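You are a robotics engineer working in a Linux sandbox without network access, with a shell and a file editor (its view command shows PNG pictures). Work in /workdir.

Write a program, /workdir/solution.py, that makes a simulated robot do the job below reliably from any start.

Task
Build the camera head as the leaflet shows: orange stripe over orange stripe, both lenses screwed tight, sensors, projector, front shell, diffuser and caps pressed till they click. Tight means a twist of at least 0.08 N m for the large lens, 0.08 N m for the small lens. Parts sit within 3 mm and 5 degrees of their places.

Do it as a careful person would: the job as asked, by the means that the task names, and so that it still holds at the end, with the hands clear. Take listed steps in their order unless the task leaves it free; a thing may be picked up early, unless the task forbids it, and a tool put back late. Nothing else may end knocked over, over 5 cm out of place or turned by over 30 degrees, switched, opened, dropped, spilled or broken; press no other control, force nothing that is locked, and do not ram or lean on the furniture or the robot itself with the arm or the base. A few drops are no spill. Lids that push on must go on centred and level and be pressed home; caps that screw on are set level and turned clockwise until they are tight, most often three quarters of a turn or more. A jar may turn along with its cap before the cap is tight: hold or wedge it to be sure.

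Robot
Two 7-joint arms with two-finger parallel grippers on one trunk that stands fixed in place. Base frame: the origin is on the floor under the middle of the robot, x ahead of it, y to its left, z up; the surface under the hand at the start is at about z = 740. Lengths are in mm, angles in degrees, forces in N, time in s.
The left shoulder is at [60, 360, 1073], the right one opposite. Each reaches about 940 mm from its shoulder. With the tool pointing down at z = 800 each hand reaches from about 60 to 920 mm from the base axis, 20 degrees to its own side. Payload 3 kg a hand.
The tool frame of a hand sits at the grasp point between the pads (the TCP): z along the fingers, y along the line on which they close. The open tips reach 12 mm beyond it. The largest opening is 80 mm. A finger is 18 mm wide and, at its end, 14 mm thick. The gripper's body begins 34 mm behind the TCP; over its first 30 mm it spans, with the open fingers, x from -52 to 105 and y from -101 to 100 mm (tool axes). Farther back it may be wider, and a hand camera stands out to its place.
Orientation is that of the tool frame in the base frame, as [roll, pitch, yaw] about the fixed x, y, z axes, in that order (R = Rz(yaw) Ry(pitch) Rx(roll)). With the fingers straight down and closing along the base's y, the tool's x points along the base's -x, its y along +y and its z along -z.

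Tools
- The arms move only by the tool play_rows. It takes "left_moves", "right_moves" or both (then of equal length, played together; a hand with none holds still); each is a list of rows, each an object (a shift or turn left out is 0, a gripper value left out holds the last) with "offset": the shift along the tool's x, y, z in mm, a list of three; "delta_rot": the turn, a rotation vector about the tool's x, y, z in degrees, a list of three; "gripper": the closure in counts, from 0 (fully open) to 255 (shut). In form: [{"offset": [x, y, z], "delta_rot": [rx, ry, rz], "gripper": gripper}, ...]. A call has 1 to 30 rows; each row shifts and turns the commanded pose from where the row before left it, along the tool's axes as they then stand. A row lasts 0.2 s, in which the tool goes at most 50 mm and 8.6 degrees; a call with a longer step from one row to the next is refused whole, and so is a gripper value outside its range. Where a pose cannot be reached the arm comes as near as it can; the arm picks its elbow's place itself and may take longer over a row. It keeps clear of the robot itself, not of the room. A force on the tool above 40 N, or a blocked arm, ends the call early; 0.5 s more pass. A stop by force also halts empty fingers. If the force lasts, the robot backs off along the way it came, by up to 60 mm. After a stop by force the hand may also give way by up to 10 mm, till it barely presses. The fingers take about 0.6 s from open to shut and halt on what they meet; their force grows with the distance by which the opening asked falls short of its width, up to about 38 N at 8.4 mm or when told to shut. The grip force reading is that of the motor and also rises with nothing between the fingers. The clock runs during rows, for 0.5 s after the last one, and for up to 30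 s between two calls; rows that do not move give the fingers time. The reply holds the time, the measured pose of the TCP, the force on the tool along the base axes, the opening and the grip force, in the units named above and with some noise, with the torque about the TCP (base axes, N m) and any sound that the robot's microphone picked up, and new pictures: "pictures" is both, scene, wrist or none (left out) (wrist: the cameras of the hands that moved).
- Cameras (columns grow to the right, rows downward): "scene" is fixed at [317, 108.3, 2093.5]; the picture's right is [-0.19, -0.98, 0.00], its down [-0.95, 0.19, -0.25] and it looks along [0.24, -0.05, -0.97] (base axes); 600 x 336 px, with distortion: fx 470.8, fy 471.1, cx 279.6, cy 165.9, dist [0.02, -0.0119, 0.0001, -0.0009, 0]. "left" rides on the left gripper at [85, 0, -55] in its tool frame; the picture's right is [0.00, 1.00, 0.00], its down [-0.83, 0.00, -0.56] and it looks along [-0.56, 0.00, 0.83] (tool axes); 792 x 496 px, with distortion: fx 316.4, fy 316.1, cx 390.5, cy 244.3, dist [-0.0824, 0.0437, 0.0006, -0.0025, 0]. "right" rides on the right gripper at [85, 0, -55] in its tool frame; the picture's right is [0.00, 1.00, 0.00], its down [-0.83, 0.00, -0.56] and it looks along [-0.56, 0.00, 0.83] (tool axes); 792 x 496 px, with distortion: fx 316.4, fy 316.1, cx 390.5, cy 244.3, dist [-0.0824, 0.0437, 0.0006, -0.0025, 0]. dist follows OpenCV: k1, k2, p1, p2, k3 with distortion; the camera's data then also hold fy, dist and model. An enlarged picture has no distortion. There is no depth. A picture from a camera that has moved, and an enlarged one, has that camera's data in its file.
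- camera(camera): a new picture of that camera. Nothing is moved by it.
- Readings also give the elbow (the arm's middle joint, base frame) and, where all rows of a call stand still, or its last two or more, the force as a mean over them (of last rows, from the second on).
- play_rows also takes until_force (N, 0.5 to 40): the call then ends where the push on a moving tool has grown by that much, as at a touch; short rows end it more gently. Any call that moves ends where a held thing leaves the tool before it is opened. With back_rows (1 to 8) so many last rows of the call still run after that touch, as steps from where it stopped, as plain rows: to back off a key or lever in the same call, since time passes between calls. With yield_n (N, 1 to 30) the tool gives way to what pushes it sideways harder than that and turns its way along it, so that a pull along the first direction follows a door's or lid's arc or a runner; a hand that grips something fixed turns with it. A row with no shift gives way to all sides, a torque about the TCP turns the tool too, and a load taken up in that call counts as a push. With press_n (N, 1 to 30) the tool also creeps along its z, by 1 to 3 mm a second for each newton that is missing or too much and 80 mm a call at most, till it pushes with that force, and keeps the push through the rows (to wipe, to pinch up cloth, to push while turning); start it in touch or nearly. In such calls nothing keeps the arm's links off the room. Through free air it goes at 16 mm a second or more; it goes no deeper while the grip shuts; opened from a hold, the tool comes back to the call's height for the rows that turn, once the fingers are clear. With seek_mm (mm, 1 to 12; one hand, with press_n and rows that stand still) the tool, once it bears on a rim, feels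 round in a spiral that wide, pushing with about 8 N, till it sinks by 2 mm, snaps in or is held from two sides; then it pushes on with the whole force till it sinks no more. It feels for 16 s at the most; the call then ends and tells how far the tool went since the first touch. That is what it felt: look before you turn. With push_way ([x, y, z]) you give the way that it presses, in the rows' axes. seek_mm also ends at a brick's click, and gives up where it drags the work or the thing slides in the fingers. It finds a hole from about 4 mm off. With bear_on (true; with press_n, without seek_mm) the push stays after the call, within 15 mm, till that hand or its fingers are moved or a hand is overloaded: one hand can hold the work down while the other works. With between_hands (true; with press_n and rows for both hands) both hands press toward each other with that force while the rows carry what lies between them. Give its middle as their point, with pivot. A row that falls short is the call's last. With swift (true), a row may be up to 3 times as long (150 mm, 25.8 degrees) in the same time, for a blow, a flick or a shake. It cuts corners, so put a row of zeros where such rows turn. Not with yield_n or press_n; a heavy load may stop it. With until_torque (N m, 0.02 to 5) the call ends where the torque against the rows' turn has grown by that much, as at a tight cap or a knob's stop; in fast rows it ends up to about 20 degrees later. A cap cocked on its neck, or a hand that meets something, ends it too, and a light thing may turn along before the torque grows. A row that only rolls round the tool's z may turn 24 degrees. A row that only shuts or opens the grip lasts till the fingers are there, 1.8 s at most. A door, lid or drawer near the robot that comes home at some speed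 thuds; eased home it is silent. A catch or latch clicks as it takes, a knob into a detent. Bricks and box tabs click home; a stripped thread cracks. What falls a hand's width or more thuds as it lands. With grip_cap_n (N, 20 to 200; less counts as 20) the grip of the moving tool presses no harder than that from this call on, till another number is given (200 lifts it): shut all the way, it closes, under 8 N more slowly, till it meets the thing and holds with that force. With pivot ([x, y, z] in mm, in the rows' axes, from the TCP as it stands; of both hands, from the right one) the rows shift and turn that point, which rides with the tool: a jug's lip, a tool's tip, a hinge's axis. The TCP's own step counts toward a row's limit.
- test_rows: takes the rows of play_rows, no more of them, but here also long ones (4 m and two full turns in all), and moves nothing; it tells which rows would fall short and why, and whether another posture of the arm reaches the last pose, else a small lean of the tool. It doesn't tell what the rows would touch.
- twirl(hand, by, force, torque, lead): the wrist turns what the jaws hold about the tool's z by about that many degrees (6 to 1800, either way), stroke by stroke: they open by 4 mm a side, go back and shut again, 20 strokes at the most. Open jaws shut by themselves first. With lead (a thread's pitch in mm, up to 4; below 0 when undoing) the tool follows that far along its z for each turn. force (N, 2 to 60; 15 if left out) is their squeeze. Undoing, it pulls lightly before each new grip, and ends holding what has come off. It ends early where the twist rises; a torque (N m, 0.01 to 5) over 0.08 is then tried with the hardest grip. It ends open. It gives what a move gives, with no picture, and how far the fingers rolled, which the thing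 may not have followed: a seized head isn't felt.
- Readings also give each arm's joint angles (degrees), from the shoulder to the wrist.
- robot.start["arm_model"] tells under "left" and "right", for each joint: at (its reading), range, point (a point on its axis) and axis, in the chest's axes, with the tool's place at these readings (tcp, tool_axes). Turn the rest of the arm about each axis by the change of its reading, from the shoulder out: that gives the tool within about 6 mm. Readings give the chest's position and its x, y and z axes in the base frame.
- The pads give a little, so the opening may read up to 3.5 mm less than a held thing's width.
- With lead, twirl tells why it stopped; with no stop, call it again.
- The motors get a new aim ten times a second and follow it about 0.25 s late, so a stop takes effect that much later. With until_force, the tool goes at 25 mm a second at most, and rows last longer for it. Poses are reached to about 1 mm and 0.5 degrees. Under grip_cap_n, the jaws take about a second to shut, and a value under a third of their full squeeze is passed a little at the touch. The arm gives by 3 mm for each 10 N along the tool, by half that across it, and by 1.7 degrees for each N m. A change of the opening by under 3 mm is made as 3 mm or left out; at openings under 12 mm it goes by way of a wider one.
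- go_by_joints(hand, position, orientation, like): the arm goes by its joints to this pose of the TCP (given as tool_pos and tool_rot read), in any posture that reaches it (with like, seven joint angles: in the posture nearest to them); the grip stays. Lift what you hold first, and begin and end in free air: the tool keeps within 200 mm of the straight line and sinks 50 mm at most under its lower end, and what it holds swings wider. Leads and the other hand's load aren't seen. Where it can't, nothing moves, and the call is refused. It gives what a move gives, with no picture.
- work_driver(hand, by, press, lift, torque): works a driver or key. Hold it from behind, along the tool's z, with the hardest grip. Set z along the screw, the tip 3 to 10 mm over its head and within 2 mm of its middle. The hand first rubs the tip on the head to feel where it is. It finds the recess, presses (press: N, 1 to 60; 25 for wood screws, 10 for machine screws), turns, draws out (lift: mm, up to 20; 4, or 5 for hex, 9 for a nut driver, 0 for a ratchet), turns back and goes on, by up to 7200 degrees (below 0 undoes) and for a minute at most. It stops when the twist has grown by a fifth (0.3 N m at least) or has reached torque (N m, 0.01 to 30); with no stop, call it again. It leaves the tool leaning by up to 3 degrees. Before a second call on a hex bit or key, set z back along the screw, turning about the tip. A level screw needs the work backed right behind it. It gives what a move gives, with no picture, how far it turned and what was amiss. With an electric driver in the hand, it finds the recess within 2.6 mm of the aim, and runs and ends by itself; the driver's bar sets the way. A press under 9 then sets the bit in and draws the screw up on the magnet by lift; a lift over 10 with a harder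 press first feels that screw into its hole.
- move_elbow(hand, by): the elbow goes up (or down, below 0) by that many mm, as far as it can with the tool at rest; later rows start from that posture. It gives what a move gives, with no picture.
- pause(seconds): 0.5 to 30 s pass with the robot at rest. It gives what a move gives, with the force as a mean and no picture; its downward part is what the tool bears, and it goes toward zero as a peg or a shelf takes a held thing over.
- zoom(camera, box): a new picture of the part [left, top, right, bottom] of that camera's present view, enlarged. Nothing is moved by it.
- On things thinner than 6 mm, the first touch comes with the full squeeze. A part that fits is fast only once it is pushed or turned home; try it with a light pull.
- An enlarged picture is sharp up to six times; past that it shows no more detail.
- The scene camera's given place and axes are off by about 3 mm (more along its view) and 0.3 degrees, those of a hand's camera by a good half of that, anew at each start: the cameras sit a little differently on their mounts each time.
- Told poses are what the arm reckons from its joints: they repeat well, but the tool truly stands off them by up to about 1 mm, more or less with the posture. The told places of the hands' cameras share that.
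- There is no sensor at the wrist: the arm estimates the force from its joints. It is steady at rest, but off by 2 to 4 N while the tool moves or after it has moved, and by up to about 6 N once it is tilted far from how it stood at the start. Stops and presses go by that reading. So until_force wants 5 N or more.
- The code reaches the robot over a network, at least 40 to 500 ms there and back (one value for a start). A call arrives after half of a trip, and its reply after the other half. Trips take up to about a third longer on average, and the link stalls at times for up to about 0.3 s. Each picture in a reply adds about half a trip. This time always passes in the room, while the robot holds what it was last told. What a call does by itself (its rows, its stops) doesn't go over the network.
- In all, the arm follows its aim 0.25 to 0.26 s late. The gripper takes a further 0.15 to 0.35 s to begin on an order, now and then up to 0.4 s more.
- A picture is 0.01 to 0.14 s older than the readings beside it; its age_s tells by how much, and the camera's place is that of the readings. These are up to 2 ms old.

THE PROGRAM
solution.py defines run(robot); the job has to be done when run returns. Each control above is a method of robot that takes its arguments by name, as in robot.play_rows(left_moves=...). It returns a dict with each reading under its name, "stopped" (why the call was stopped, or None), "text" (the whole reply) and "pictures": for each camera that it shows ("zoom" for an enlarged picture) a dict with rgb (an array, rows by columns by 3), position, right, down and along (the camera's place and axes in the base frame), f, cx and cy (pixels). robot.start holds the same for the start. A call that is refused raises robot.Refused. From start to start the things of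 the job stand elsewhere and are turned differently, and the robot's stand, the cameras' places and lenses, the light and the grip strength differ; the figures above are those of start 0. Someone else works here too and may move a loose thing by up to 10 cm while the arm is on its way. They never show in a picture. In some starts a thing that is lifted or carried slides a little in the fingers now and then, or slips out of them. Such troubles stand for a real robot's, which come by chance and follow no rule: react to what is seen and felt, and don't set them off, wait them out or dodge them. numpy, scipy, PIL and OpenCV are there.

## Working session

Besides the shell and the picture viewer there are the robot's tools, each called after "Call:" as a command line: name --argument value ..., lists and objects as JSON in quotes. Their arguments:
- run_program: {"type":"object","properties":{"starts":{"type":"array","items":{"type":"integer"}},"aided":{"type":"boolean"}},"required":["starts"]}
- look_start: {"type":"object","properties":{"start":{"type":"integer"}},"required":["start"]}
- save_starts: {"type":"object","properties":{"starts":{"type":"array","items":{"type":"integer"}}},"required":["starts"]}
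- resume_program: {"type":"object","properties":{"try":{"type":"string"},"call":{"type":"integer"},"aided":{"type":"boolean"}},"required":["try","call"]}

Start 0 reads:
clock: 0.0
left_tool_pos: [551.0, 268.4, 1017.8]
left_tool_rot: [-180.0, -0.1, -179.9]
left_force: [0.0, 0.0, 0.0]
left_moment: [0.0, 0.0, 0.0]
left_finger_gap: 80.0
left_grip_force: 0.0
left_joint angles: [6.5, -4.5, 4.0, 132.2, 0.4, 52.4, 10.3]
left_elbow: [116.0, 348.0, 1394.1]
right_tool_pos: [597.1, -255.9, 1012.3]
right_tool_rot: [-180.0, 0.0, 180.0]
right_force: [0.0, 0.0, 0.0]
right_moment: [0.0, 0.0, 0.0]
right_finger_gap: 80.0
right_grip_force: 0.0
right_joint angles: [6.1, 3.6, 4.9, 123.2, -0.4, 53.2, 11.3]
right_elbow: [161.0, -342.1, 1383.2]
chest position: [-0.0, -0.1, 1072.8]
chest axes: [[1.0, 0.0, 0.0], [0.0, 1.0, 0.0], [0.0, 0.0, 1.0]]
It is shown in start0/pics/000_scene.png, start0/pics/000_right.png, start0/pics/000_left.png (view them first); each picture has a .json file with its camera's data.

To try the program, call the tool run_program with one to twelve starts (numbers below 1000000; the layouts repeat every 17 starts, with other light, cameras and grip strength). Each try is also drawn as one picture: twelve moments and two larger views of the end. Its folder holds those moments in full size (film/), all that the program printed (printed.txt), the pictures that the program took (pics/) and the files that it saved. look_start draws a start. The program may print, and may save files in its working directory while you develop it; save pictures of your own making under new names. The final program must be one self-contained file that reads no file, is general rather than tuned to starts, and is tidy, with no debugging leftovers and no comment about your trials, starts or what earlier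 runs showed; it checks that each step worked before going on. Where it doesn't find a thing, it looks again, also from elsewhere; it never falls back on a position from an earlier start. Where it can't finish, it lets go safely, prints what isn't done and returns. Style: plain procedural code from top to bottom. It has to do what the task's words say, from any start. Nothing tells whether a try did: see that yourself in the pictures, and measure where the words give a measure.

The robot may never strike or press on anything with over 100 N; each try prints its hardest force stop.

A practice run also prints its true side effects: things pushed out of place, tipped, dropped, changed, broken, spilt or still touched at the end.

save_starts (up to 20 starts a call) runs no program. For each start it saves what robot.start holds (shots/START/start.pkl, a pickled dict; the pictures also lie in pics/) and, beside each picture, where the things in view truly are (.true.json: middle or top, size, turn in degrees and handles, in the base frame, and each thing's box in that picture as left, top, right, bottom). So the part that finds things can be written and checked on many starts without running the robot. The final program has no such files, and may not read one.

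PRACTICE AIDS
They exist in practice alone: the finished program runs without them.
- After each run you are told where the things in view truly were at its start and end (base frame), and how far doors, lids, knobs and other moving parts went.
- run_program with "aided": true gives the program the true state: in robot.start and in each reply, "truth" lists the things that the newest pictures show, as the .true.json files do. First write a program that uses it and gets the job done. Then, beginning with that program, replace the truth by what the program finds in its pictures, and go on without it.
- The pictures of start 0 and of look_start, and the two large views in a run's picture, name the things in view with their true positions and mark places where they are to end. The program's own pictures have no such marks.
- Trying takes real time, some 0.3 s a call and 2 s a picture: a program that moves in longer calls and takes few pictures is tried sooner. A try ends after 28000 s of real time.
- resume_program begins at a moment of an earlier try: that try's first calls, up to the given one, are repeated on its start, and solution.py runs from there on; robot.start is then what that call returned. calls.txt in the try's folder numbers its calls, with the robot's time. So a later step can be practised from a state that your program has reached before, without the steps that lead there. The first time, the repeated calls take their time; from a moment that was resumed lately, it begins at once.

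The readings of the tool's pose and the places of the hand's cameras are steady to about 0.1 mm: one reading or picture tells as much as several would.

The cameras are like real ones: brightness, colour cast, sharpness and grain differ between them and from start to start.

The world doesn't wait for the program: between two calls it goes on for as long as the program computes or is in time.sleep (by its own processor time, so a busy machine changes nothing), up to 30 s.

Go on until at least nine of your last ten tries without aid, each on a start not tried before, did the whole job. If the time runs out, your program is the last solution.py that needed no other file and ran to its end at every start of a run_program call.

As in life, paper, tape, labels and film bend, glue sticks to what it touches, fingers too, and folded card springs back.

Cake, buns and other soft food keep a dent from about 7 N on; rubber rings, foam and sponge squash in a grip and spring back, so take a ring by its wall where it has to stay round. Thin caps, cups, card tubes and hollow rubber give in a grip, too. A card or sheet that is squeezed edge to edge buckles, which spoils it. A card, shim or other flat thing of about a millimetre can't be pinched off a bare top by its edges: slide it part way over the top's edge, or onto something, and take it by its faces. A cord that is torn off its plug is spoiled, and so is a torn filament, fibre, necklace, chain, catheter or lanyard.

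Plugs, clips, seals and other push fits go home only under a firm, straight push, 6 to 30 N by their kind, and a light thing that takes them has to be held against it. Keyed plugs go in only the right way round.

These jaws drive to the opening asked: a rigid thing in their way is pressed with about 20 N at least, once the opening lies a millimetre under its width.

```bash
cd /workdir; ls -laR . | head -50; cat start0/pics/*.json; nproc; free -g; python3 -V
```

```text
.:
total 16
drwxr-xr-x  4 agent agent 4096 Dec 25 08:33 .
drwxr-xr-x 22 root  root  4096 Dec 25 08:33 ..
drwxr-xr-x  2 agent agent 4096 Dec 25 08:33 pics
drwxr-xr-x  3 agent agent 4096 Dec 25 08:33 start0

./pics:
total 8
drwxr-xr-x 2 agent agent 4096 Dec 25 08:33 .
drwxr-xr-x 4 agent agent 4096 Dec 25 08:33 ..

./start0:
total 12
drwxr-xr-x 3 agent agent 4096 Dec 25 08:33 .
drwxr-xr-x 4 agent agent 4096 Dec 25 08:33 ..
drwxr-xr-x 2 agent agent 4096 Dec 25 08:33 pics

./start0/pics:
total 1320
drwxr-xr-x 2 agent agent   4096 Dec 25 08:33 .
drwxr-xr-x 3 agent agent   4096 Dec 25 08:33 ..
-rw-r--r-- 1 agent agent    274 Jan  1  1970 000_left.json
-rw-r--r-- 1 agent agent 556142 Jan  1  1970 000_left.png
-rw-r--r-- 1 agent agent    274 Jan  1  1970 000_right.json
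-rw-r--r-- 1 agent agent 485634 Jan  1  1970 000_right.png
-rw-r--r-- 1 agent agent    274 Jan  1  1970 000_scene.json
-rw-r--r-- 1 agent agent 285009 Jan  1  1970 000_scene.png
{"position": [466.5, 267.4, 1073.7], "right": [-0.0012, 1.0, -0.0013], "down": [0.8275, 0.0017, 0.5615], "along": [0.5615, -0.0004, -0.8275], "f": 316.4, "cx": 390.5, "cy": 244.3, "fy": 316.1, "dist": [-0.0824, 0.0437, 0.0006, -0.0025, 0], "model": "radial", "age_s": 0.021}{"position": [511.5, -255.3, 1066.8], "right": [0.0007, 1.0, -0.0013], "down": [0.8265, 0.0001, 0.5629], "along": [0.5629, -0.0015, -0.8265], "f": 316.4, "cx": 390.5, "cy": 244.3, "fy": 316.1, "dist": [-0.0824, 0.0437, 0.0006, -0.0025, 0], "model": "radial", "age_s": 0.035}{"position": [317.0, 108.3, 2093.5], "right": [-0.1933, -0.9811, 0.0], "down": [-0.9512, 0.1874, -0.2452], "along": [0.2406, -0.0474, -0.9695], "f": 470.8, "cx": 279.6, "cy": 165.9, "fy": 471.1, "dist": [0.02, -0.0119, 0.0001, -0.0009, 0], "model": "radial", "age_s": 0.125}2
               total        used        free      shared  buff/cache   available
Mem:               3           0           3           0           0           3
Swap:              0           0           0
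Python 3.13.15
```

View /workdir/start0/pics/000_scene.png

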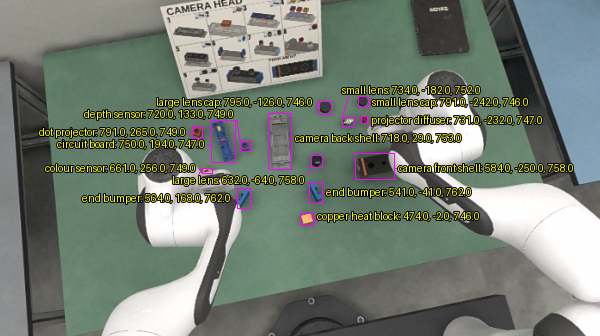

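View /workdir/start0/pics/000_right.png

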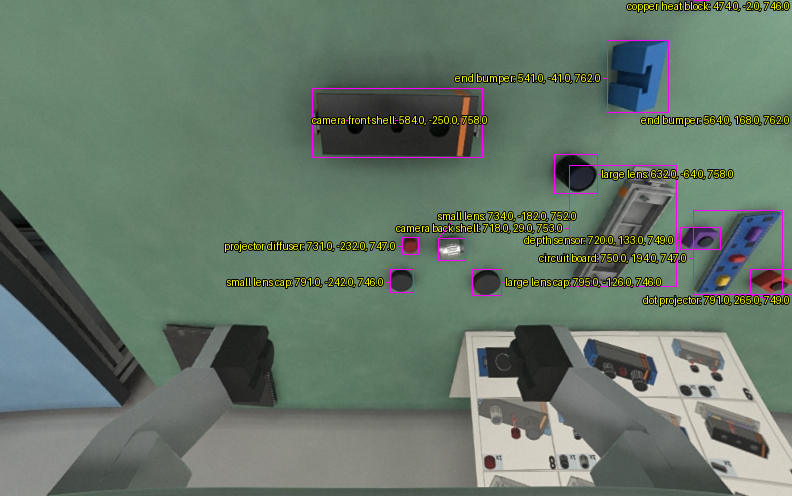

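View /workdir/start0/pics/000_left.png

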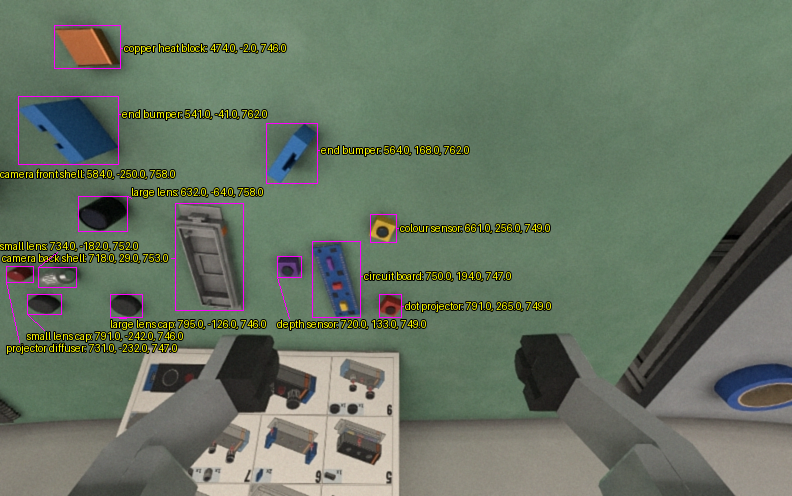

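Call:
save_starts --starts '[0,1,2,3,4,5,6,7,8,9,10,11,12,13,14,15,16]'

```text
shots/0: start.pkl, pics/000_scene.true.json, pics/000_right.true.json, pics/000_left.true.json
shots/1: start.pkl, pics/000_scene.true.json, pics/000_right.true.json, pics/000_left.true.json
shots/2: start.pkl, pics/000_scene.true.json, pics/000_right.true.json, pics/000_left.true.json
shots/3: start.pkl, pics/000_scene.true.json, pics/000_right.true.json, pics/000_left.true.json
shots/4: start.pkl, pics/000_scene.true.json, pics/000_right.true.json, pics/000_left.true.json
shots/5: start.pkl, pics/000_scene.true.json, pics/000_right.true.json, pics/000_left.true.json
shots/6: start.pkl, pics/000_scene.true.json, pics/000_right.true.json, pics/000_left.true.json
shots/7: start.pkl, pics/000_scene.true.json, pics/000_right.true.json, pics/000_left.true.json
shots/8: start.pkl, pics/000_scene.true.json, pics/000_right.true.json, pics/000_left.true.json
shots/9: start.pkl, pics/000_scene.true.json, pics/000_right.true.json, pics/000_left.true.json
shots/10: start.pkl, pics/000_scene.true.json, pics/000_right.true.json, pics/000_left.true.json
shots/11: start.pkl, pics/000_scene.true.json, pics/000_right.true.json, pics/000_left.true.json
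shots/12: start.pkl, pics/000_scene.true.json, pics/000_right.true.json, pics/000_left.true.json
shots/13: start.pkl, pics/000_scene.true.json, pics/000_right.true.json, pics/000_left.true.json
shots/14: start.pkl, pics/000_scene.true.json, pics/000_right.true.json, pics/000_left.true.json
shots/15: start.pkl, pics/000_scene.true.json, pics/000_right.true.json, pics/000_left.true.json
shots/16: start.pkl, pics/000_scene.true.json, pics/000_right.true.json, pics/000_left.true.json
```

```bash
cd /workdir; ls -R shots/0; cat shots/0/pics/000_scene.true.json; echo; python3 -c "
import pickle
d=pickle.load(open('shots/0/start.pkl','rb'))
for k,v in d.items():
    if k=='pictures':
        for c,p in v.items(): print(c,{a:(b if a!='rgb' else b.shape) for a,b in p.items()})
    else: print(k,':',v)
"; pip list 2>/dev/null
```

```text
shots/0:
pics
start.pkl

shots/0/pics:
000_left.json
000_left.png
000_left.true.json
000_right.json
000_right.png
000_right.true.json
000_scene.json
000_scene.png
000_scene.true.json
{"time_s": 0.0, "things": [{"name": "camera back shell", "centre": [718.0, 29.0, 753.0], "size": [172.0, 54.0, 27.0], "yaw": -7.0, "tilt": 0, "foot_top_z": [740.0, 767.0], "box": [268, 113, 291, 169]}, {"name": "copper heat block", "centre": [474.0, -2.0, 746.0], "size": [30.0, 26.0, 12.0], "yaw": 94.0, "tilt": 0, "foot_top_z": [740.0, 752.0], "box": [300, 213, 313, 225]}, {"name": "circuit board", "centre": [750.0, 194.0, 747.0], "size": [125.0, 36.0, 15.0], "yaw": 8.0, "tilt": 0, "foot_top_z": [740.0, 755.0], "box": [211, 120, 235, 162]}, {"name": "end bumper", "centre": [541.0, -41.0, 762.0], "size": [16.0, 50.0, 44.0], "yaw": 106.0, "tilt": 0, "foot_top_z": [740.0, 784.0], "box": [309, 182, 322, 203]}, {"name": "end bumper", "centre": [564.0, 168.0, 762.0], "size":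 [16.0, 50.0, 44.0], "yaw": -131.0, "tilt": 0, "foot_top_z": [740.0, 784.0], "box": [237, 188, 250, 208]}, {"name": "depth sensor", "centre": [720.0, 133.0, 749.0], "size": [24.0, 24.0, 18.0], "yaw": -90.0, "tilt": 0, "foot_top_z": [740.0, 758.0], "box": [240, 141, 250, 151]}, {"name": "dot projector", "centre": [791.0, 265.0, 749.0], "size": [24.0, 24.0, 18.0], "yaw": 62.0, "tilt": 0, "foot_top_z": [740.0, 758.0], "box": [192, 126, 202, 138]}, {"name": "colour sensor", "centre": [661.0, 256.0, 749.0], "size": [24.0, 24.0, 18.0], "yaw": 67.0, "tilt": 0, "foot_top_z": [740.0, 758.0], "box": [202, 168, 212, 173]}, {"name": "camera front shell", "centre": [584.0, -250.0, 758.0], "size": [153.0, 54.0, 36.0], "yaw": -91.0, "tilt": 0, "foot_top_z": [740.0, 776.0], "box": [355, 153, 394, 179]}, {"name": "large lens", "centre": [632.0, -64.0, 758.0], "size": [30.0, 30.0, 36.0], "yaw": -105.0, "tilt": 0, "foot_top_z": [740.0, 776.0], "box": [311, 155, 322, 167]}, {"name": "large lens cap", "centre": [795.0, -126.0, 746.0], "size": [36.0, 36.0, 12.0], "yaw": -75.0, "tilt": 0, "foot_top_z": [740.0, 752.0], "box": [319, 101, 331, 114]}, {"name": "small lens", "centre": [734.0, -182.0, 752.0], "size": [24.0, 24.0, 30.0], "yaw": 104.0, "tilt": 90, "foot_top_z": [740.0, 764.0], "box": [342, 116, 354, 126]}, {"name": "small lens cap", "centre": [791.0, -242.0, 746.0], "size": [30.0, 30.0, 12.0], "yaw": 155.0, "tilt": 0, "foot_top_z": [740.0, 752.0], "box": [358, 96, 368, 107]}, {"name": "projector diffuser", "centre": [731.0, -232.0, 747.0], "size": [18.0, 18.0, 15.0], "yaw": -118.0, "tilt": 0, "foot_top_z": [740.0, 755.0], "box": [361, 116, 367, 123]}]}
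stopped : None
text : clock: 0.0
left_tool_pos: [551.0, 268.4, 1017.8]
left_tool_rot: [-180.0, -0.1, -179.9]
left_force: [0.0, 0.0, 0.0]
left_moment: [0.0, 0.0, 0.0]
left_finger_gap: 80.0
left_grip_force: 0.0
left_joint angles: [6.5, -4.5, 4.0, 132.2, 0.4, 52.4, 10.3]
left_elbow: [116.0, 348.0, 1394.1]
right_tool_pos: [597.1, -255.9, 1012.3]
right_tool_rot: [-180.0, 0.0, 180.0]
right_force: [0.0, 0.0, 0.0]
right_moment: [0.0, 0.0, 0.0]
right_finger_gap: 80.0
right_grip_force: 0.0
right_joint angles: [6.1, 3.6, 4.9, 123.2, -0.4, 53.2, 11.3]
right_elbow: [161.0, -342.1, 1383.2]
chest position: [-0.0, -0.1, 1072.8]
chest axes: [[1.0, 0.0, 0.0], [0.0, 1.0, 0.0], [0.0, 0.0, 1.0]]
clock : 0.0
left_tool_pos : [551.0, 268.4, 1017.8]
left_tool_rot : [-180.0, -0.1, -179.9]
left_force : [0.0, 0.0, 0.0]
left_moment : [0.0, 0.0, 0.0]
left_finger_gap : 80.0
left_grip_force : 0.0
left_joint angles : [6.5, -4.5, 4.0, 132.2, 0.4, 52.4, 10.3]
left_elbow : [116.0, 348.0, 1394.1]
right_tool_pos : [597.1, -255.9, 1012.3]
right_tool_rot : [-180.0, 0.0, 180.0]
right_force : [0.0, 0.0, 0.0]
right_moment : [0.0, 0.0, 0.0]
right_finger_gap : 80.0
right_grip_force : 0.0
right_joint angles : [6.1, 3.6, 4.9, 123.2, -0.4, 53.2, 11.3]
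right_elbow : [161.0, -342.1, 1383.2]
chest position : [-0.0, -0.1, 1072.8]
chest axes : [[1.0, 0.0, 0.0], [0.0, 1.0, 0.0], [0.0, 0.0, 1.0]]
scene {'position': array([ 317. ,  108.3, 2093.5]), 'right': array([-0.1933, -0.9811,  0.    ]), 'down': array([-0.9512,  0.1874, -0.2452]), 'along': array([ 0.2406, -0.0474, -0.9695]), 'f': 470.8, 'cx': 279.6, 'cy': 165.9, 'fy': 471.1, 'dist': array([ 0.02  , -0.0119,  0.0001, -0.0009,  0.    ]), 'model': 'radial', 'age_s': 0.125, 'rgb': (336, 600, 3)}
right {'position': array([ 511.5, -255.3, 1066.8]), 'right': array([ 7.0e-04,  1.0e+00, -1.3e-03]), 'down': array([8.265e-01, 1.000e-04, 5.629e-01]), 'along': array([ 0.5629, -0.0015, -0.8265]), 'f': 316.4, 'cx': 390.5, 'cy': 244.3, 'fy': 316.1, 'dist': array([-0.0824,  0.0437,  0.0006, -0.0025,  0.    ]), 'model': 'radial', 'age_s': 0.035, 'rgb': (496, 792, 3)}
left {'position': array([ 466.5,  267.4, 1073.7]), 'right': array([-0.0012,  1.    , -0.0013]), 'down': array([0.8275, 0.0017, 0.5615]), 'along': array([ 5.615e-01, -4.000e-04, -8.275e-01]), 'f': 316.4, 'cx': 390.5, 'cy': 244.3, 'fy': 316.1, 'dist': array([-0.0824,  0.0437,  0.0006, -0.0025,  0.    ]), 'model': 'radial', 'age_s': 0.021, 'rgb': (496, 792, 3)}
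arm_model : {'left': {'at': [6.51, -4.49, 4.01, 132.2, 0.42, 52.37, 10.34], 'range': [[-164.0, 164.0], [-99.0, 99.0], [-164.0, 164.0], [6.0, 174.0], [-164.0, 164.0], [-33.0, 179.0], [-209.0, 119.0]], 'point': [[60.0, 360.0, 0.0], [60.0, 360.0, 0.0], [35.4, 362.8, 315.0], [116.3, 347.8, 321.5], [464.7, 284.1, 151.8], [464.7, 284.1, 151.8], [551.1, 268.4, 44.7]], 'axis': [[0.0, 0.0, -1.0], [0.1134, 0.9936, 0.0], [0.0778, -0.0089, -0.9969], [0.1824, 0.9832, 0.0055], [-0.7783, 0.141, 0.6118], [0.178, 0.984, -0.0003], [0.0015, 0.0, 1.0]], 'slides': [False, False, False, False, False, False, False], 'tcp': [551.0, 268.4, -55.3], 'tool_axes': [[-1.0, -0.0016, 0.0015], [-0.0016, 1.0, 0.0], [-0.0015, 0.0, -1.0]]}, 'right': {'at': [6.12, 3.62, 4.92, 123.2, -0.39, 53.18, 11.27], 'range': [[-164.0, 164.0], [-99.0, 99.0], [-164.0, 164.0], [6.0, 174.0], [-164.0, 164.0], [-33.0, 179.0], [-209.0, 119.0]], 'point': [[60.0, -360.0, 0.0], [60.0, -360.0, 0.0], [79.8, -357.9, 315.4], [160.6, -342.1, 310.2], [510.8, -273.0, 146.1], [510.8, -273.0, 146.1], [597.1, -255.8, 39.2]], 'axis': [[0.0, 0.0, 1.0], [-0.1066, 0.9943, 0.0], [0.0628, 0.0067, 0.998], [-0.1913, 0.9815, 0.0054], [0.7852, 0.1563, -0.5992], [-0.1953, 0.9807, 0.0], [0.0002, 0.0, -1.0]], 'slides': [False, False, False, False, False, False, False], 'tcp': [597.1, -255.8, -60.8], 'tool_axes': [[-1.0, 0.0001, -0.0002], [0.0001, 1.0, 0.0], [0.0002, 0.0, -1.0]]}}
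```

```bash
cd /workdir; cat > tab.py <<'E'
import json,glob,pickle
for s in range(17):
    th={}
    print('--- start',s)
    seen=[]
    for c in ['scene','left','right']:
        t=json.load(open(f'shots/{s}/pics/000_{c}.true.json'))
        for x in t['things']:
            k=(x['name'],tuple(x['centre']))
            if k not in th: th[k]=[x,[]]
            th[k][1].append(c[0])
    d=pickle.load(open(f'shots/{s}/start.pkl','rb'))
    print(d['left_tool_pos'],d['right_tool_pos'],d['pictures']['scene']['position'],d['chest position'])
    for k,(x,c) in th.items():
        print(f"{x['name']:22s}",x['centre'],x['size'],x['yaw'],x['tilt'],x['foot_top_z'],''.join(c))
E
python3 tab.py | head -150
python3 -c "
from PIL import Image
W=Image.new('RGB',(1800,336*6))
for s in range(17):
    W.paste(Image.open(f'shots/{s}/pics/000_scene.png'),((s%3)*600,(s//3)*336))
W.save('pics/all_scene.png')
"
```

```text
--- start 0
[551.0, 268.4, 1017.8] [597.1, -255.9, 1012.3] [ 317.   108.3 2093.5] [-0.0, -0.1, 1072.8]
camera back shell      [718.0, 29.0, 753.0] [172.0, 54.0, 27.0] -7.0 0 [740.0, 767.0] slr
copper heat block      [474.0, -2.0, 746.0] [30.0, 26.0, 12.0] 94.0 0 [740.0, 752.0] slr
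circuit board          [750.0, 194.0, 747.0] [125.0, 36.0, 15.0] 8.0 0 [740.0, 755.0] slr
end bumper             [541.0, -41.0, 762.0] [16.0, 50.0, 44.0] 106.0 0 [740.0, 784.0] slr
end bumper             [564.0, 168.0, 762.0] [16.0, 50.0, 44.0] -131.0 0 [740.0, 784.0] slr
depth sensor           [720.0, 133.0, 749.0] [24.0, 24.0, 18.0] -90.0 0 [740.0, 758.0] slr
dot projector          [791.0, 265.0, 749.0] [24.0, 24.0, 18.0] 62.0 0 [740.0, 758.0] slr
colour sensor          [661.0, 256.0, 749.0] [24.0, 24.0, 18.0] 67.0 0 [740.0, 758.0] slr
camera front shell     [584.0, -250.0, 758.0] [153.0, 54.0, 36.0] -91.0 0 [740.0, 776.0] slr
large lens             [632.0, -64.0, 758.0] [30.0, 30.0, 36.0] -105.0 0 [740.0, 776.0] slr
large lens cap         [795.0, -126.0, 746.0] [36.0, 36.0, 12.0] -75.0 0 [740.0, 752.0] slr
small lens             [734.0, -182.0, 752.0] [24.0, 24.0, 30.0] 104.0 90 [740.0, 764.0] slr
small lens cap         [791.0, -242.0, 746.0] [30.0, 30.0, 12.0] 155.0 0 [740.0, 752.0] slr
projector diffuser     [731.0, -232.0, 747.0] [18.0, 18.0, 15.0] -118.0 0 [740.0, 755.0] slr
--- start 1
[453.7, 278.4, 1076.7] [565.2, -233.3, 995.9] [-156.1 1161.3 1800.7] [0.0, -0.1, 1073.1]
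camera back shell      [610.0, 49.0, 753.0] [172.0, 54.0, 27.0] 5.0 0 [740.0, 767.0] slr
copper heat block      [649.0, 180.0, 746.0] [30.0, 26.0, 12.0] 25.0 0 [740.0, 752.0] slr
circuit board          [426.0, 288.0, 747.0] [125.0, 36.0, 15.0] -111.0 0 [740.0, 755.0] slr
end bumper             [732.0, 208.0, 762.0] [16.0, 50.0, 44.0] 143.0 0 [740.0, 784.0] slr
end bumper             [832.0, 350.0, 762.0] [16.0, 50.0, 44.0] 54.0 0 [740.0, 784.0] slr
depth sensor           [753.0, 56.0, 749.0] [24.0, 24.0, 18.0] 150.0 0 [740.0, 758.0] slr
dot projector          [671.0, 241.0, 749.0] [24.0, 24.0, 18.0] 38.0 0 [740.0, 758.0] slr
colour sensor          [627.0, 338.0, 749.0] [24.0, 24.0, 18.0] 142.0 0 [740.0, 758.0] slr
camera front shell     [523.0, -162.0, 758.0] [153.0, 54.0, 36.0] -82.0 0 [740.0, 776.0] slr
large lens             [730.0, -1.0, 758.0] [30.0, 30.0, 36.0] -91.0 0 [740.0, 776.0] slr
large lens cap         [653.0, -36.0, 746.0] [36.0, 36.0, 12.0] -98.0 0 [740.0, 752.0] slr
small lens             [683.0, -188.0, 755.0] [24.0, 24.0, 30.0] -65.0 0 [740.0, 770.0] slr
small lens cap         [750.0, -160.0, 746.0] [30.0, 30.0, 12.0] -99.0 0 [740.0, 752.0] slr
projector diffuser     [736.0, -227.0, 747.0] [18.0, 18.0, 15.0] -81.0 0 [740.0, 755.0] slr
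--- start 2
[612.2, 191.4, 1022.5] [452.4, -288.1, 1014.2] [ 393.4 -552.9 1583.6] [0.0, 0.2, 1073.1]
camera back shell      [696.0, -39.0, 753.0] [172.0, 54.0, 27.0] 88.0 0 [740.0, 767.0] slr
copper heat block      [874.0, 241.0, 746.0] [30.0, 26.0, 12.0] -64.0 0 [740.0, 752.0] slr
circuit board          [610.0, 172.0, 747.0] [125.0, 36.0, 15.0] 3.0 0 [740.0, 755.0] slr
end bumper             [766.0, -13.0, 762.0] [16.0, 50.0, 44.0] -37.0 0 [740.0, 784.0] slr
end bumper             [564.0, -51.0, 762.0] [16.0, 50.0, 44.0] 93.0 0 [740.0, 784.0] slr
depth sensor           [743.0, 183.0, 749.0] [24.0, 24.0, 18.0] -125.0 0 [740.0, 758.0] slr
dot projector          [727.0, 93.0, 749.0] [24.0, 24.0, 18.0] -117.0 0 [740.0, 758.0] slr
colour sensor          [766.0, 237.0, 749.0] [24.0, 24.0, 18.0] 111.0 0 [740.0, 758.0] slr
camera front shell     [496.0, -268.0, 758.0] [153.0, 54.0, 36.0] -82.0 0 [740.0, 776.0] slr
large lens             [610.0, -200.0, 758.0] [30.0, 30.0, 36.0] -62.0 0 [740.0, 776.0] slr
large lens cap         [740.0, -203.0, 746.0] [36.0, 36.0, 12.0] -112.0 0 [740.0, 752.0] slr
small lens             [679.0, -288.0, 755.0] [24.0, 24.0, 30.0] -51.0 0 [740.0, 770.0] slr
small lens cap         [797.0, -271.0, 746.0] [30.0, 30.0, 12.0] -110.0 0 [740.0, 752.0] slr
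projector diffuser     [818.0, -202.0, 747.0] [18.0, 18.0, 15.0] -120.0 0 [740.0, 755.0] slr
--- start 3
[479.6, 71.1, 994.2] [489.0, -370.1, 978.2] [ 230.6 -239.7 1730.2] [0.2, -0.2, 1072.9]
camera back shell      [541.0, -86.0, 753.0] [172.0, 54.0, 27.0] -12.0 0 [740.0, 767.0] slr
copper heat block      [734.0, -70.0, 746.0] [30.0, 26.0, 12.0] 154.0 0 [740.0, 752.0] slr
circuit board          [561.0, 58.0, 747.0] [125.0, 36.0, 15.0] 130.0 0 [740.0, 755.0] slr
end bumper             [505.0, -221.0, 762.0] [16.0, 50.0, 44.0] 72.0 0 [740.0, 784.0] slr
end bumper             [528.0, 181.0, 762.0] [16.0, 50.0, 44.0] 59.0 0 [740.0, 784.0] slr
depth sensor           [685.0, -8.0, 749.0] [24.0, 24.0, 18.0] -178.0 0 [740.0, 758.0] slr
dot projector          [698.0, 161.0, 749.0] [24.0, 24.0, 18.0] -119.0 0 [740.0, 758.0] slr
colour sensor          [754.0, 239.0, 749.0] [24.0, 24.0, 18.0] -20.0 0 [740.0, 758.0] slr
camera front shell     [505.0, -356.0, 758.0] [153.0, 54.0, 36.0] -63.0 0 [740.0, 776.0] slr
large lens             [582.0, -211.0, 758.0] [30.0, 30.0, 36.0] -102.0 0 [740.0, 776.0] slr
large lens cap         [744.0, -220.0, 746.0] [36.0, 36.0, 12.0] -57.0 0 [740.0, 752.0] slr
small lens             [683.0, -297.0, 755.0] [24.0, 24.0, 30.0] -107.0 0 [740.0, 770.0] slr
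small lens cap         [812.0, -336.0, 746.0] [30.0, 30.0, 12.0] 171.0 0 [740.0, 752.0] slr
projector diffuser     [743.0, -277.0, 747.0] [18.0, 18.0, 15.0] 78.0 0 [740.0, 755.0] slr
--- start 4
[408.7, 41.4, 1080.7] [463.4, -282.5, 1038.1] [ 380.4 -848.  1349.4] [0.2, -0.1, 1073.1]
camera back shell      [616.0, -166.0, 753.0] [172.0, 54.0, 27.0] -98.0 0 [740.0, 767.0] slr
copper heat block      [534.0, -159.0, 746.0] [30.0, 26.0, 12.0] -109.0 0 [740.0, 752.0] slr
circuit board          [504.0, 164.0, 747.0] [125.0, 36.0, 15.0] -171.0 0 [740.0, 755.0] slr
end bumper             [769.0, -200.0, 762.0] [16.0, 50.0, 44.0] -60.0 0 [740.0, 784.0] slr
end bumper             [650.0, 290.0, 762.0] [16.0, 50.0, 44.0] -120.0 0 [740.0, 784.0] slr
depth sensor           [792.0, 58.0, 749.0] [24.0, 24.0, 18.0] -83.0 0 [740.0, 758.0] slr
dot projector          [848.0, 95.0, 749.0] [24.0, 24.0, 18.0] 141.0 0 [740.0, 758.0] slr
colour sensor          [838.0, 193.0, 749.0] [24.0, 24.0, 18.0] -109.0 0 [740.0, 758.0] slr
camera front shell     [567.0, -442.0, 758.0] [153.0, 54.0, 36.0] -89.0 0 [740.0, 776.0] slr
large lens             [705.0, -212.0, 758.0] [30.0, 30.0, 36.0] -103.0 0 [740.0, 776.0] slr
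large lens cap         [767.0, -292.0, 746.0] [36.0, 36.0, 12.0] -89.0 0 [740.0, 752.0] slr
small lens             [544.0, -305.0, 755.0] [24.0, 24.0, 30.0] -108.0 0 [740.0, 770.0] slr
small lens cap         [626.0, -314.0, 746.0] [30.0, 30.0, 12.0] -64.0 0 [740.0, 752.0] slr
projector diffuser     [682.0, -279.0, 747.0] [18.0, 18.0, 15.0] -5.0 0 [740.0, 755.0] slr
--- start 5
[524.5, 207.4, 1059.6] [469.0, -250.7, 987.0] [ 366.8 -734.2 1398.8] [0.1, -0.0, 1072.9]
camera back shell      [635.0, -113.0, 753.0] [172.0, 54.0, 27.0] -102.0 0 [740.0, 767.0] slr
copper heat block      [696.0, 13.0, 746.0] [30.0, 26.0, 12.0] 97.0 0 [740.0, 752.0] slr
circuit board          [377.0, 101.0, 747.0] [125.0, 36.0, 15.0] -82.0 0 [740.0, 755.0] slr
end bumper             [634.0, 123.0, 762.0] [16.0, 50.0, 44.0] 90.0 0 [740.0, 784.0] slr
end bumper             [529.0, -110.0, 762.0] [16.0, 50.0, 44.0] -41.0 0 [740.0, 784.0] slr
depth sensor           [618.0, 57.0, 749.0] [24.0, 24.0, 18.0] 62.0 0 [740.0, 758.0] slr
dot projector          [620.0, 183.0, 749.0] [24.0, 24.0, 18.0] -108.0 0 [740.0, 758.0] slr
colour sensor          [754.0, 255.0, 749.0] [24.0, 24.0, 18.0] -54.0 0 [740.0, 758.0] slr
camera front shell     [509.0, -267.0, 758.0] [153.0, 54.0, 36.0] -78.0 0 [740.0, 776.0] slr
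large lens             [649.0, -246.0, 758.0] [30.0, 30.0, 36.0] -99.0 0 [740.0, 776.0] slr
large lens cap         [718.0, -254.0, 746.0] [36.0, 36.0, 12.0] 70.0 0 [740.0, 752.0] slr
small lens             [639.0, -328.0, 752.0] [24.0, 24.0, 30.0] -9.0 90 [740.0, 764.0] slr
small lens cap         [703.0, -309.0, 746.0] [30.0, 30.0, 12.0] -92.0 0 [740.0, 752.0] slr
projector diffuser     [681.0, -388.0, 747.0] [18.0, 18.0, 15.0] -119.0 0 [740.0, 755.0] slr
--- start 6
[648.7, 181.5, 1058.8] [625.5, -276.7, 1035.5] [ 206.9 -771.3 1112.2] [0.0, 0.2, 1073.2]
camera back shell      [680.0, -83.0, 753.0] [172.0, 54.0, 27.0] -93.0 0 [740.0, 767.0] slr
copper heat block      [718.0, 94.0, 746.0] [30.0, 26.0, 12.0] 114.0 0 [740.0, 752.0] slr
circuit board          [521.0, 11.0, 747.0] [125.0, 36.0, 15.0] -29.0 0 [740.0, 755.0] slr
end bumper             [600.0, 201.0, 762.0] [16.0, 50.0, 44.0] -166.0 0 [740.0, 784.0] slr
end bumper             [668.0, 244.0, 762.0] [16.0, 50.0, 44.0] 131.0 0 [740.0, 784.0] slr
depth sensor           [754.0, -29.0, 749.0] [24.0, 24.0, 18.0] -65.0 0 [740.0, 758.0] slr
dot projector          [769.0, 197.0, 749.0] [24.0, 24.0, 18.0] -51.0 0 [740.0, 758.0] slr
colour sensor          [743.0, 249.0, 749.0] [24.0, 24.0, 18.0] 6.0 0 [740.0, 758.0] slr
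camera front shell     [603.0, -297.0, 758.0] [153.0, 54.0, 36.0] -119.0 0 [740.0, 776.0] slr
large lens             [806.0, -106.0, 758.0] [30.0, 30.0, 36.0] -66.0 0 [740.0, 776.0] slr
large lens cap         [802.0, -222.0, 746.0] [36.0, 36.0, 12.0] 103.0 0 [740.0, 752.0] slr
small lens             [740.0, -225.0, 755.0] [24.0, 24.0, 30.0] -82.0 0 [740.0, 770.0] slr
small lens cap         [769.0, -292.0, 746.0] [30.0, 30.0, 12.0] -89.0 0 [740.0, 752.0] slr
projector diffuser     [704.0, -317.0, 747.0] [18.0, 18.0, 15.0] -78.0 0 [740.0, 755.0] slr
leaflet                [974.0, 20.0, 873.0] [420.0, 193.0, 265.0] -96.0 0 [740.0, 1005.0] slr
--- start 7
[526.1, 143.1, 1005.0] [562.6, -243.6, 1086.8] [  130.1 -1016.   1506. ] [-0.1, -0.0, 1073.1]
camera back shell      [609.0, -130.0, 753.0] [172.0, 54.0, 27.0] -66.0 0 [740.0, 767.0] slr
copper heat block      [666.0, 56.0, 746.0] [30.0, 26.0, 12.0] -99.0 0 [740.0, 752.0] slr
circuit board          [453.0, 214.0, 747.0] [125.0, 36.0, 15.0] 29.0 0 [740.0, 755.0] slr
end bumper             [668.0, 177.0, 762.0] [16.0, 50.0, 44.0] 4.0 0 [740.0, 784.0] slr
end bumper             [606.0, 325.0, 762.0] [16.0, 50.0, 44.0] -108.0 0 [740.0, 784.0] slr
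depth sensor           [763.0, -57.0, 749.0] [24.0, 24.0, 18.0] -11.0 0 [740.0, 758.0] slr
dot projector          [860.0, 82.0, 749.0] [24.0, 24.0, 18.0] 48.0 0 [740.0, 758.0] slr
colour sensor          [821.0, 235.0, 749.0] [24.0, 24.0, 18.0] -81.0 0 [740.0, 758.0] slr
camera front shell     [575.0, -341.0, 758.0] [153.0, 54.0, 36.0] -98.0 0 [740.0, 776.0] slr
large lens             [731.0, -199.0, 758.0] [30.0, 30.0, 36.0] -53.0 0 [740.0, 776.0] slr
large lens cap         [777.0, -116.0, 746.0] [36.0, 36.0, 12.0] -80.0 0 [740.0, 752.0] slr
small lens             [678.0, -301.0, 755.0] [24.0, 24.0, 30.0] -74.0 0 [740.0, 770.0] slr
small lens cap         [749.0, -259.0, 746.0] [30.0, 30.0, 12.0] -120.0 0 [740.0, 752.0] slr
projector diffuser     [743.0, -406.0, 747.0] [18.0, 18.0, 15.0] -17.0 0 [740.0, 755.0] slr
--- start 8
[516.1, 168.3, 998.0] [494.6, -188.4, 1080.9] [ 113.2 -792.1 1660.8] [0.0, -0.0, 1073.0]
camera back shell      [596.0, 39.0, 753.0] [172.0, 54.0, 27.0] 40.0 0 [740.0, 767.0] slr
copper heat block      [382.0, 126.0, 746.0] [30.0, 26.0, 12.0] -35.0 0 [740.0, 752.0] slr
circuit board          [576.0, 203.0, 747.0] [125.0, 36.0, 15.0] 41.0 0 [740.0, 755.0] slr
end bumper             [750.0, -97.0, 762.0] [16.0, 50.0, 44.0] -63.0 0 [740.0, 784.0] slr
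end bumper             [608.0, 312.0, 762.0] [16.0, 50.0, 44.0] -77.0 0 [740.0, 784.0] slr
depth sensor           [750.0, 54.0, 749.0] [24.0, 24.0, 18.0] -116.0 0 [740.0, 758.0] slr
dot projector          [692.0, 193.0, 749.0] [24.0, 24.0, 18.0] -56.0 0 [740.0, 758.0] slr
colour sensor          [729.0, 320.0, 749.0] [24.0, 24.0, 18.0] -105.0 0 [740.0, 758.0] slr
camera front shell     [475.0, -236.0, 758.0] [153.0, 54.0, 36.0] -71.0 0 [740.0, 776.0] slr
large lens             [587.0, -89.0, 758.0] [30.0, 30.0, 36.0] -100.0 0 [740.0, 776.0] slr
large lens cap         [694.0, -162.0, 746.0] [36.0, 36.0, 12.0] -90.0 0 [740.0, 752.0] slr
small lens             [645.0, -169.0, 755.0] [24.0, 24.0, 30.0] -99.0 0 [740.0, 770.0] slr
small lens cap         [714.0, -215.0, 746.0] [30.0, 30.0, 12.0] -158.0 0 [740.0, 752.0] slr
projector diffuser     [565.0, -261.0, 747.0] [18.0, 18.0, 15.0] -119.0 0 [740.0, 755.0] slr
--- start 9
[543.2, 214.1, 1081.6] [512.7, -155.8, 992.9] [ 347.3  704.  1449.5] [0.0, -0.1, 1073.2]
camera back shell      [619.0, -57.0, 753.0] [172.0, 54.0, 27.0] 83.0 0 [740.0, 767.0] slr
copper heat block      [698.0, 52.0, 746.0] [30.0, 26.0, 12.0] -152.0 0 [740.0, 752.0] slr
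circuit board          [643.0, 417.0, 747.0] [125.0, 36.0, 15.0] 12.0 0 [740.0, 755.0] slr
```

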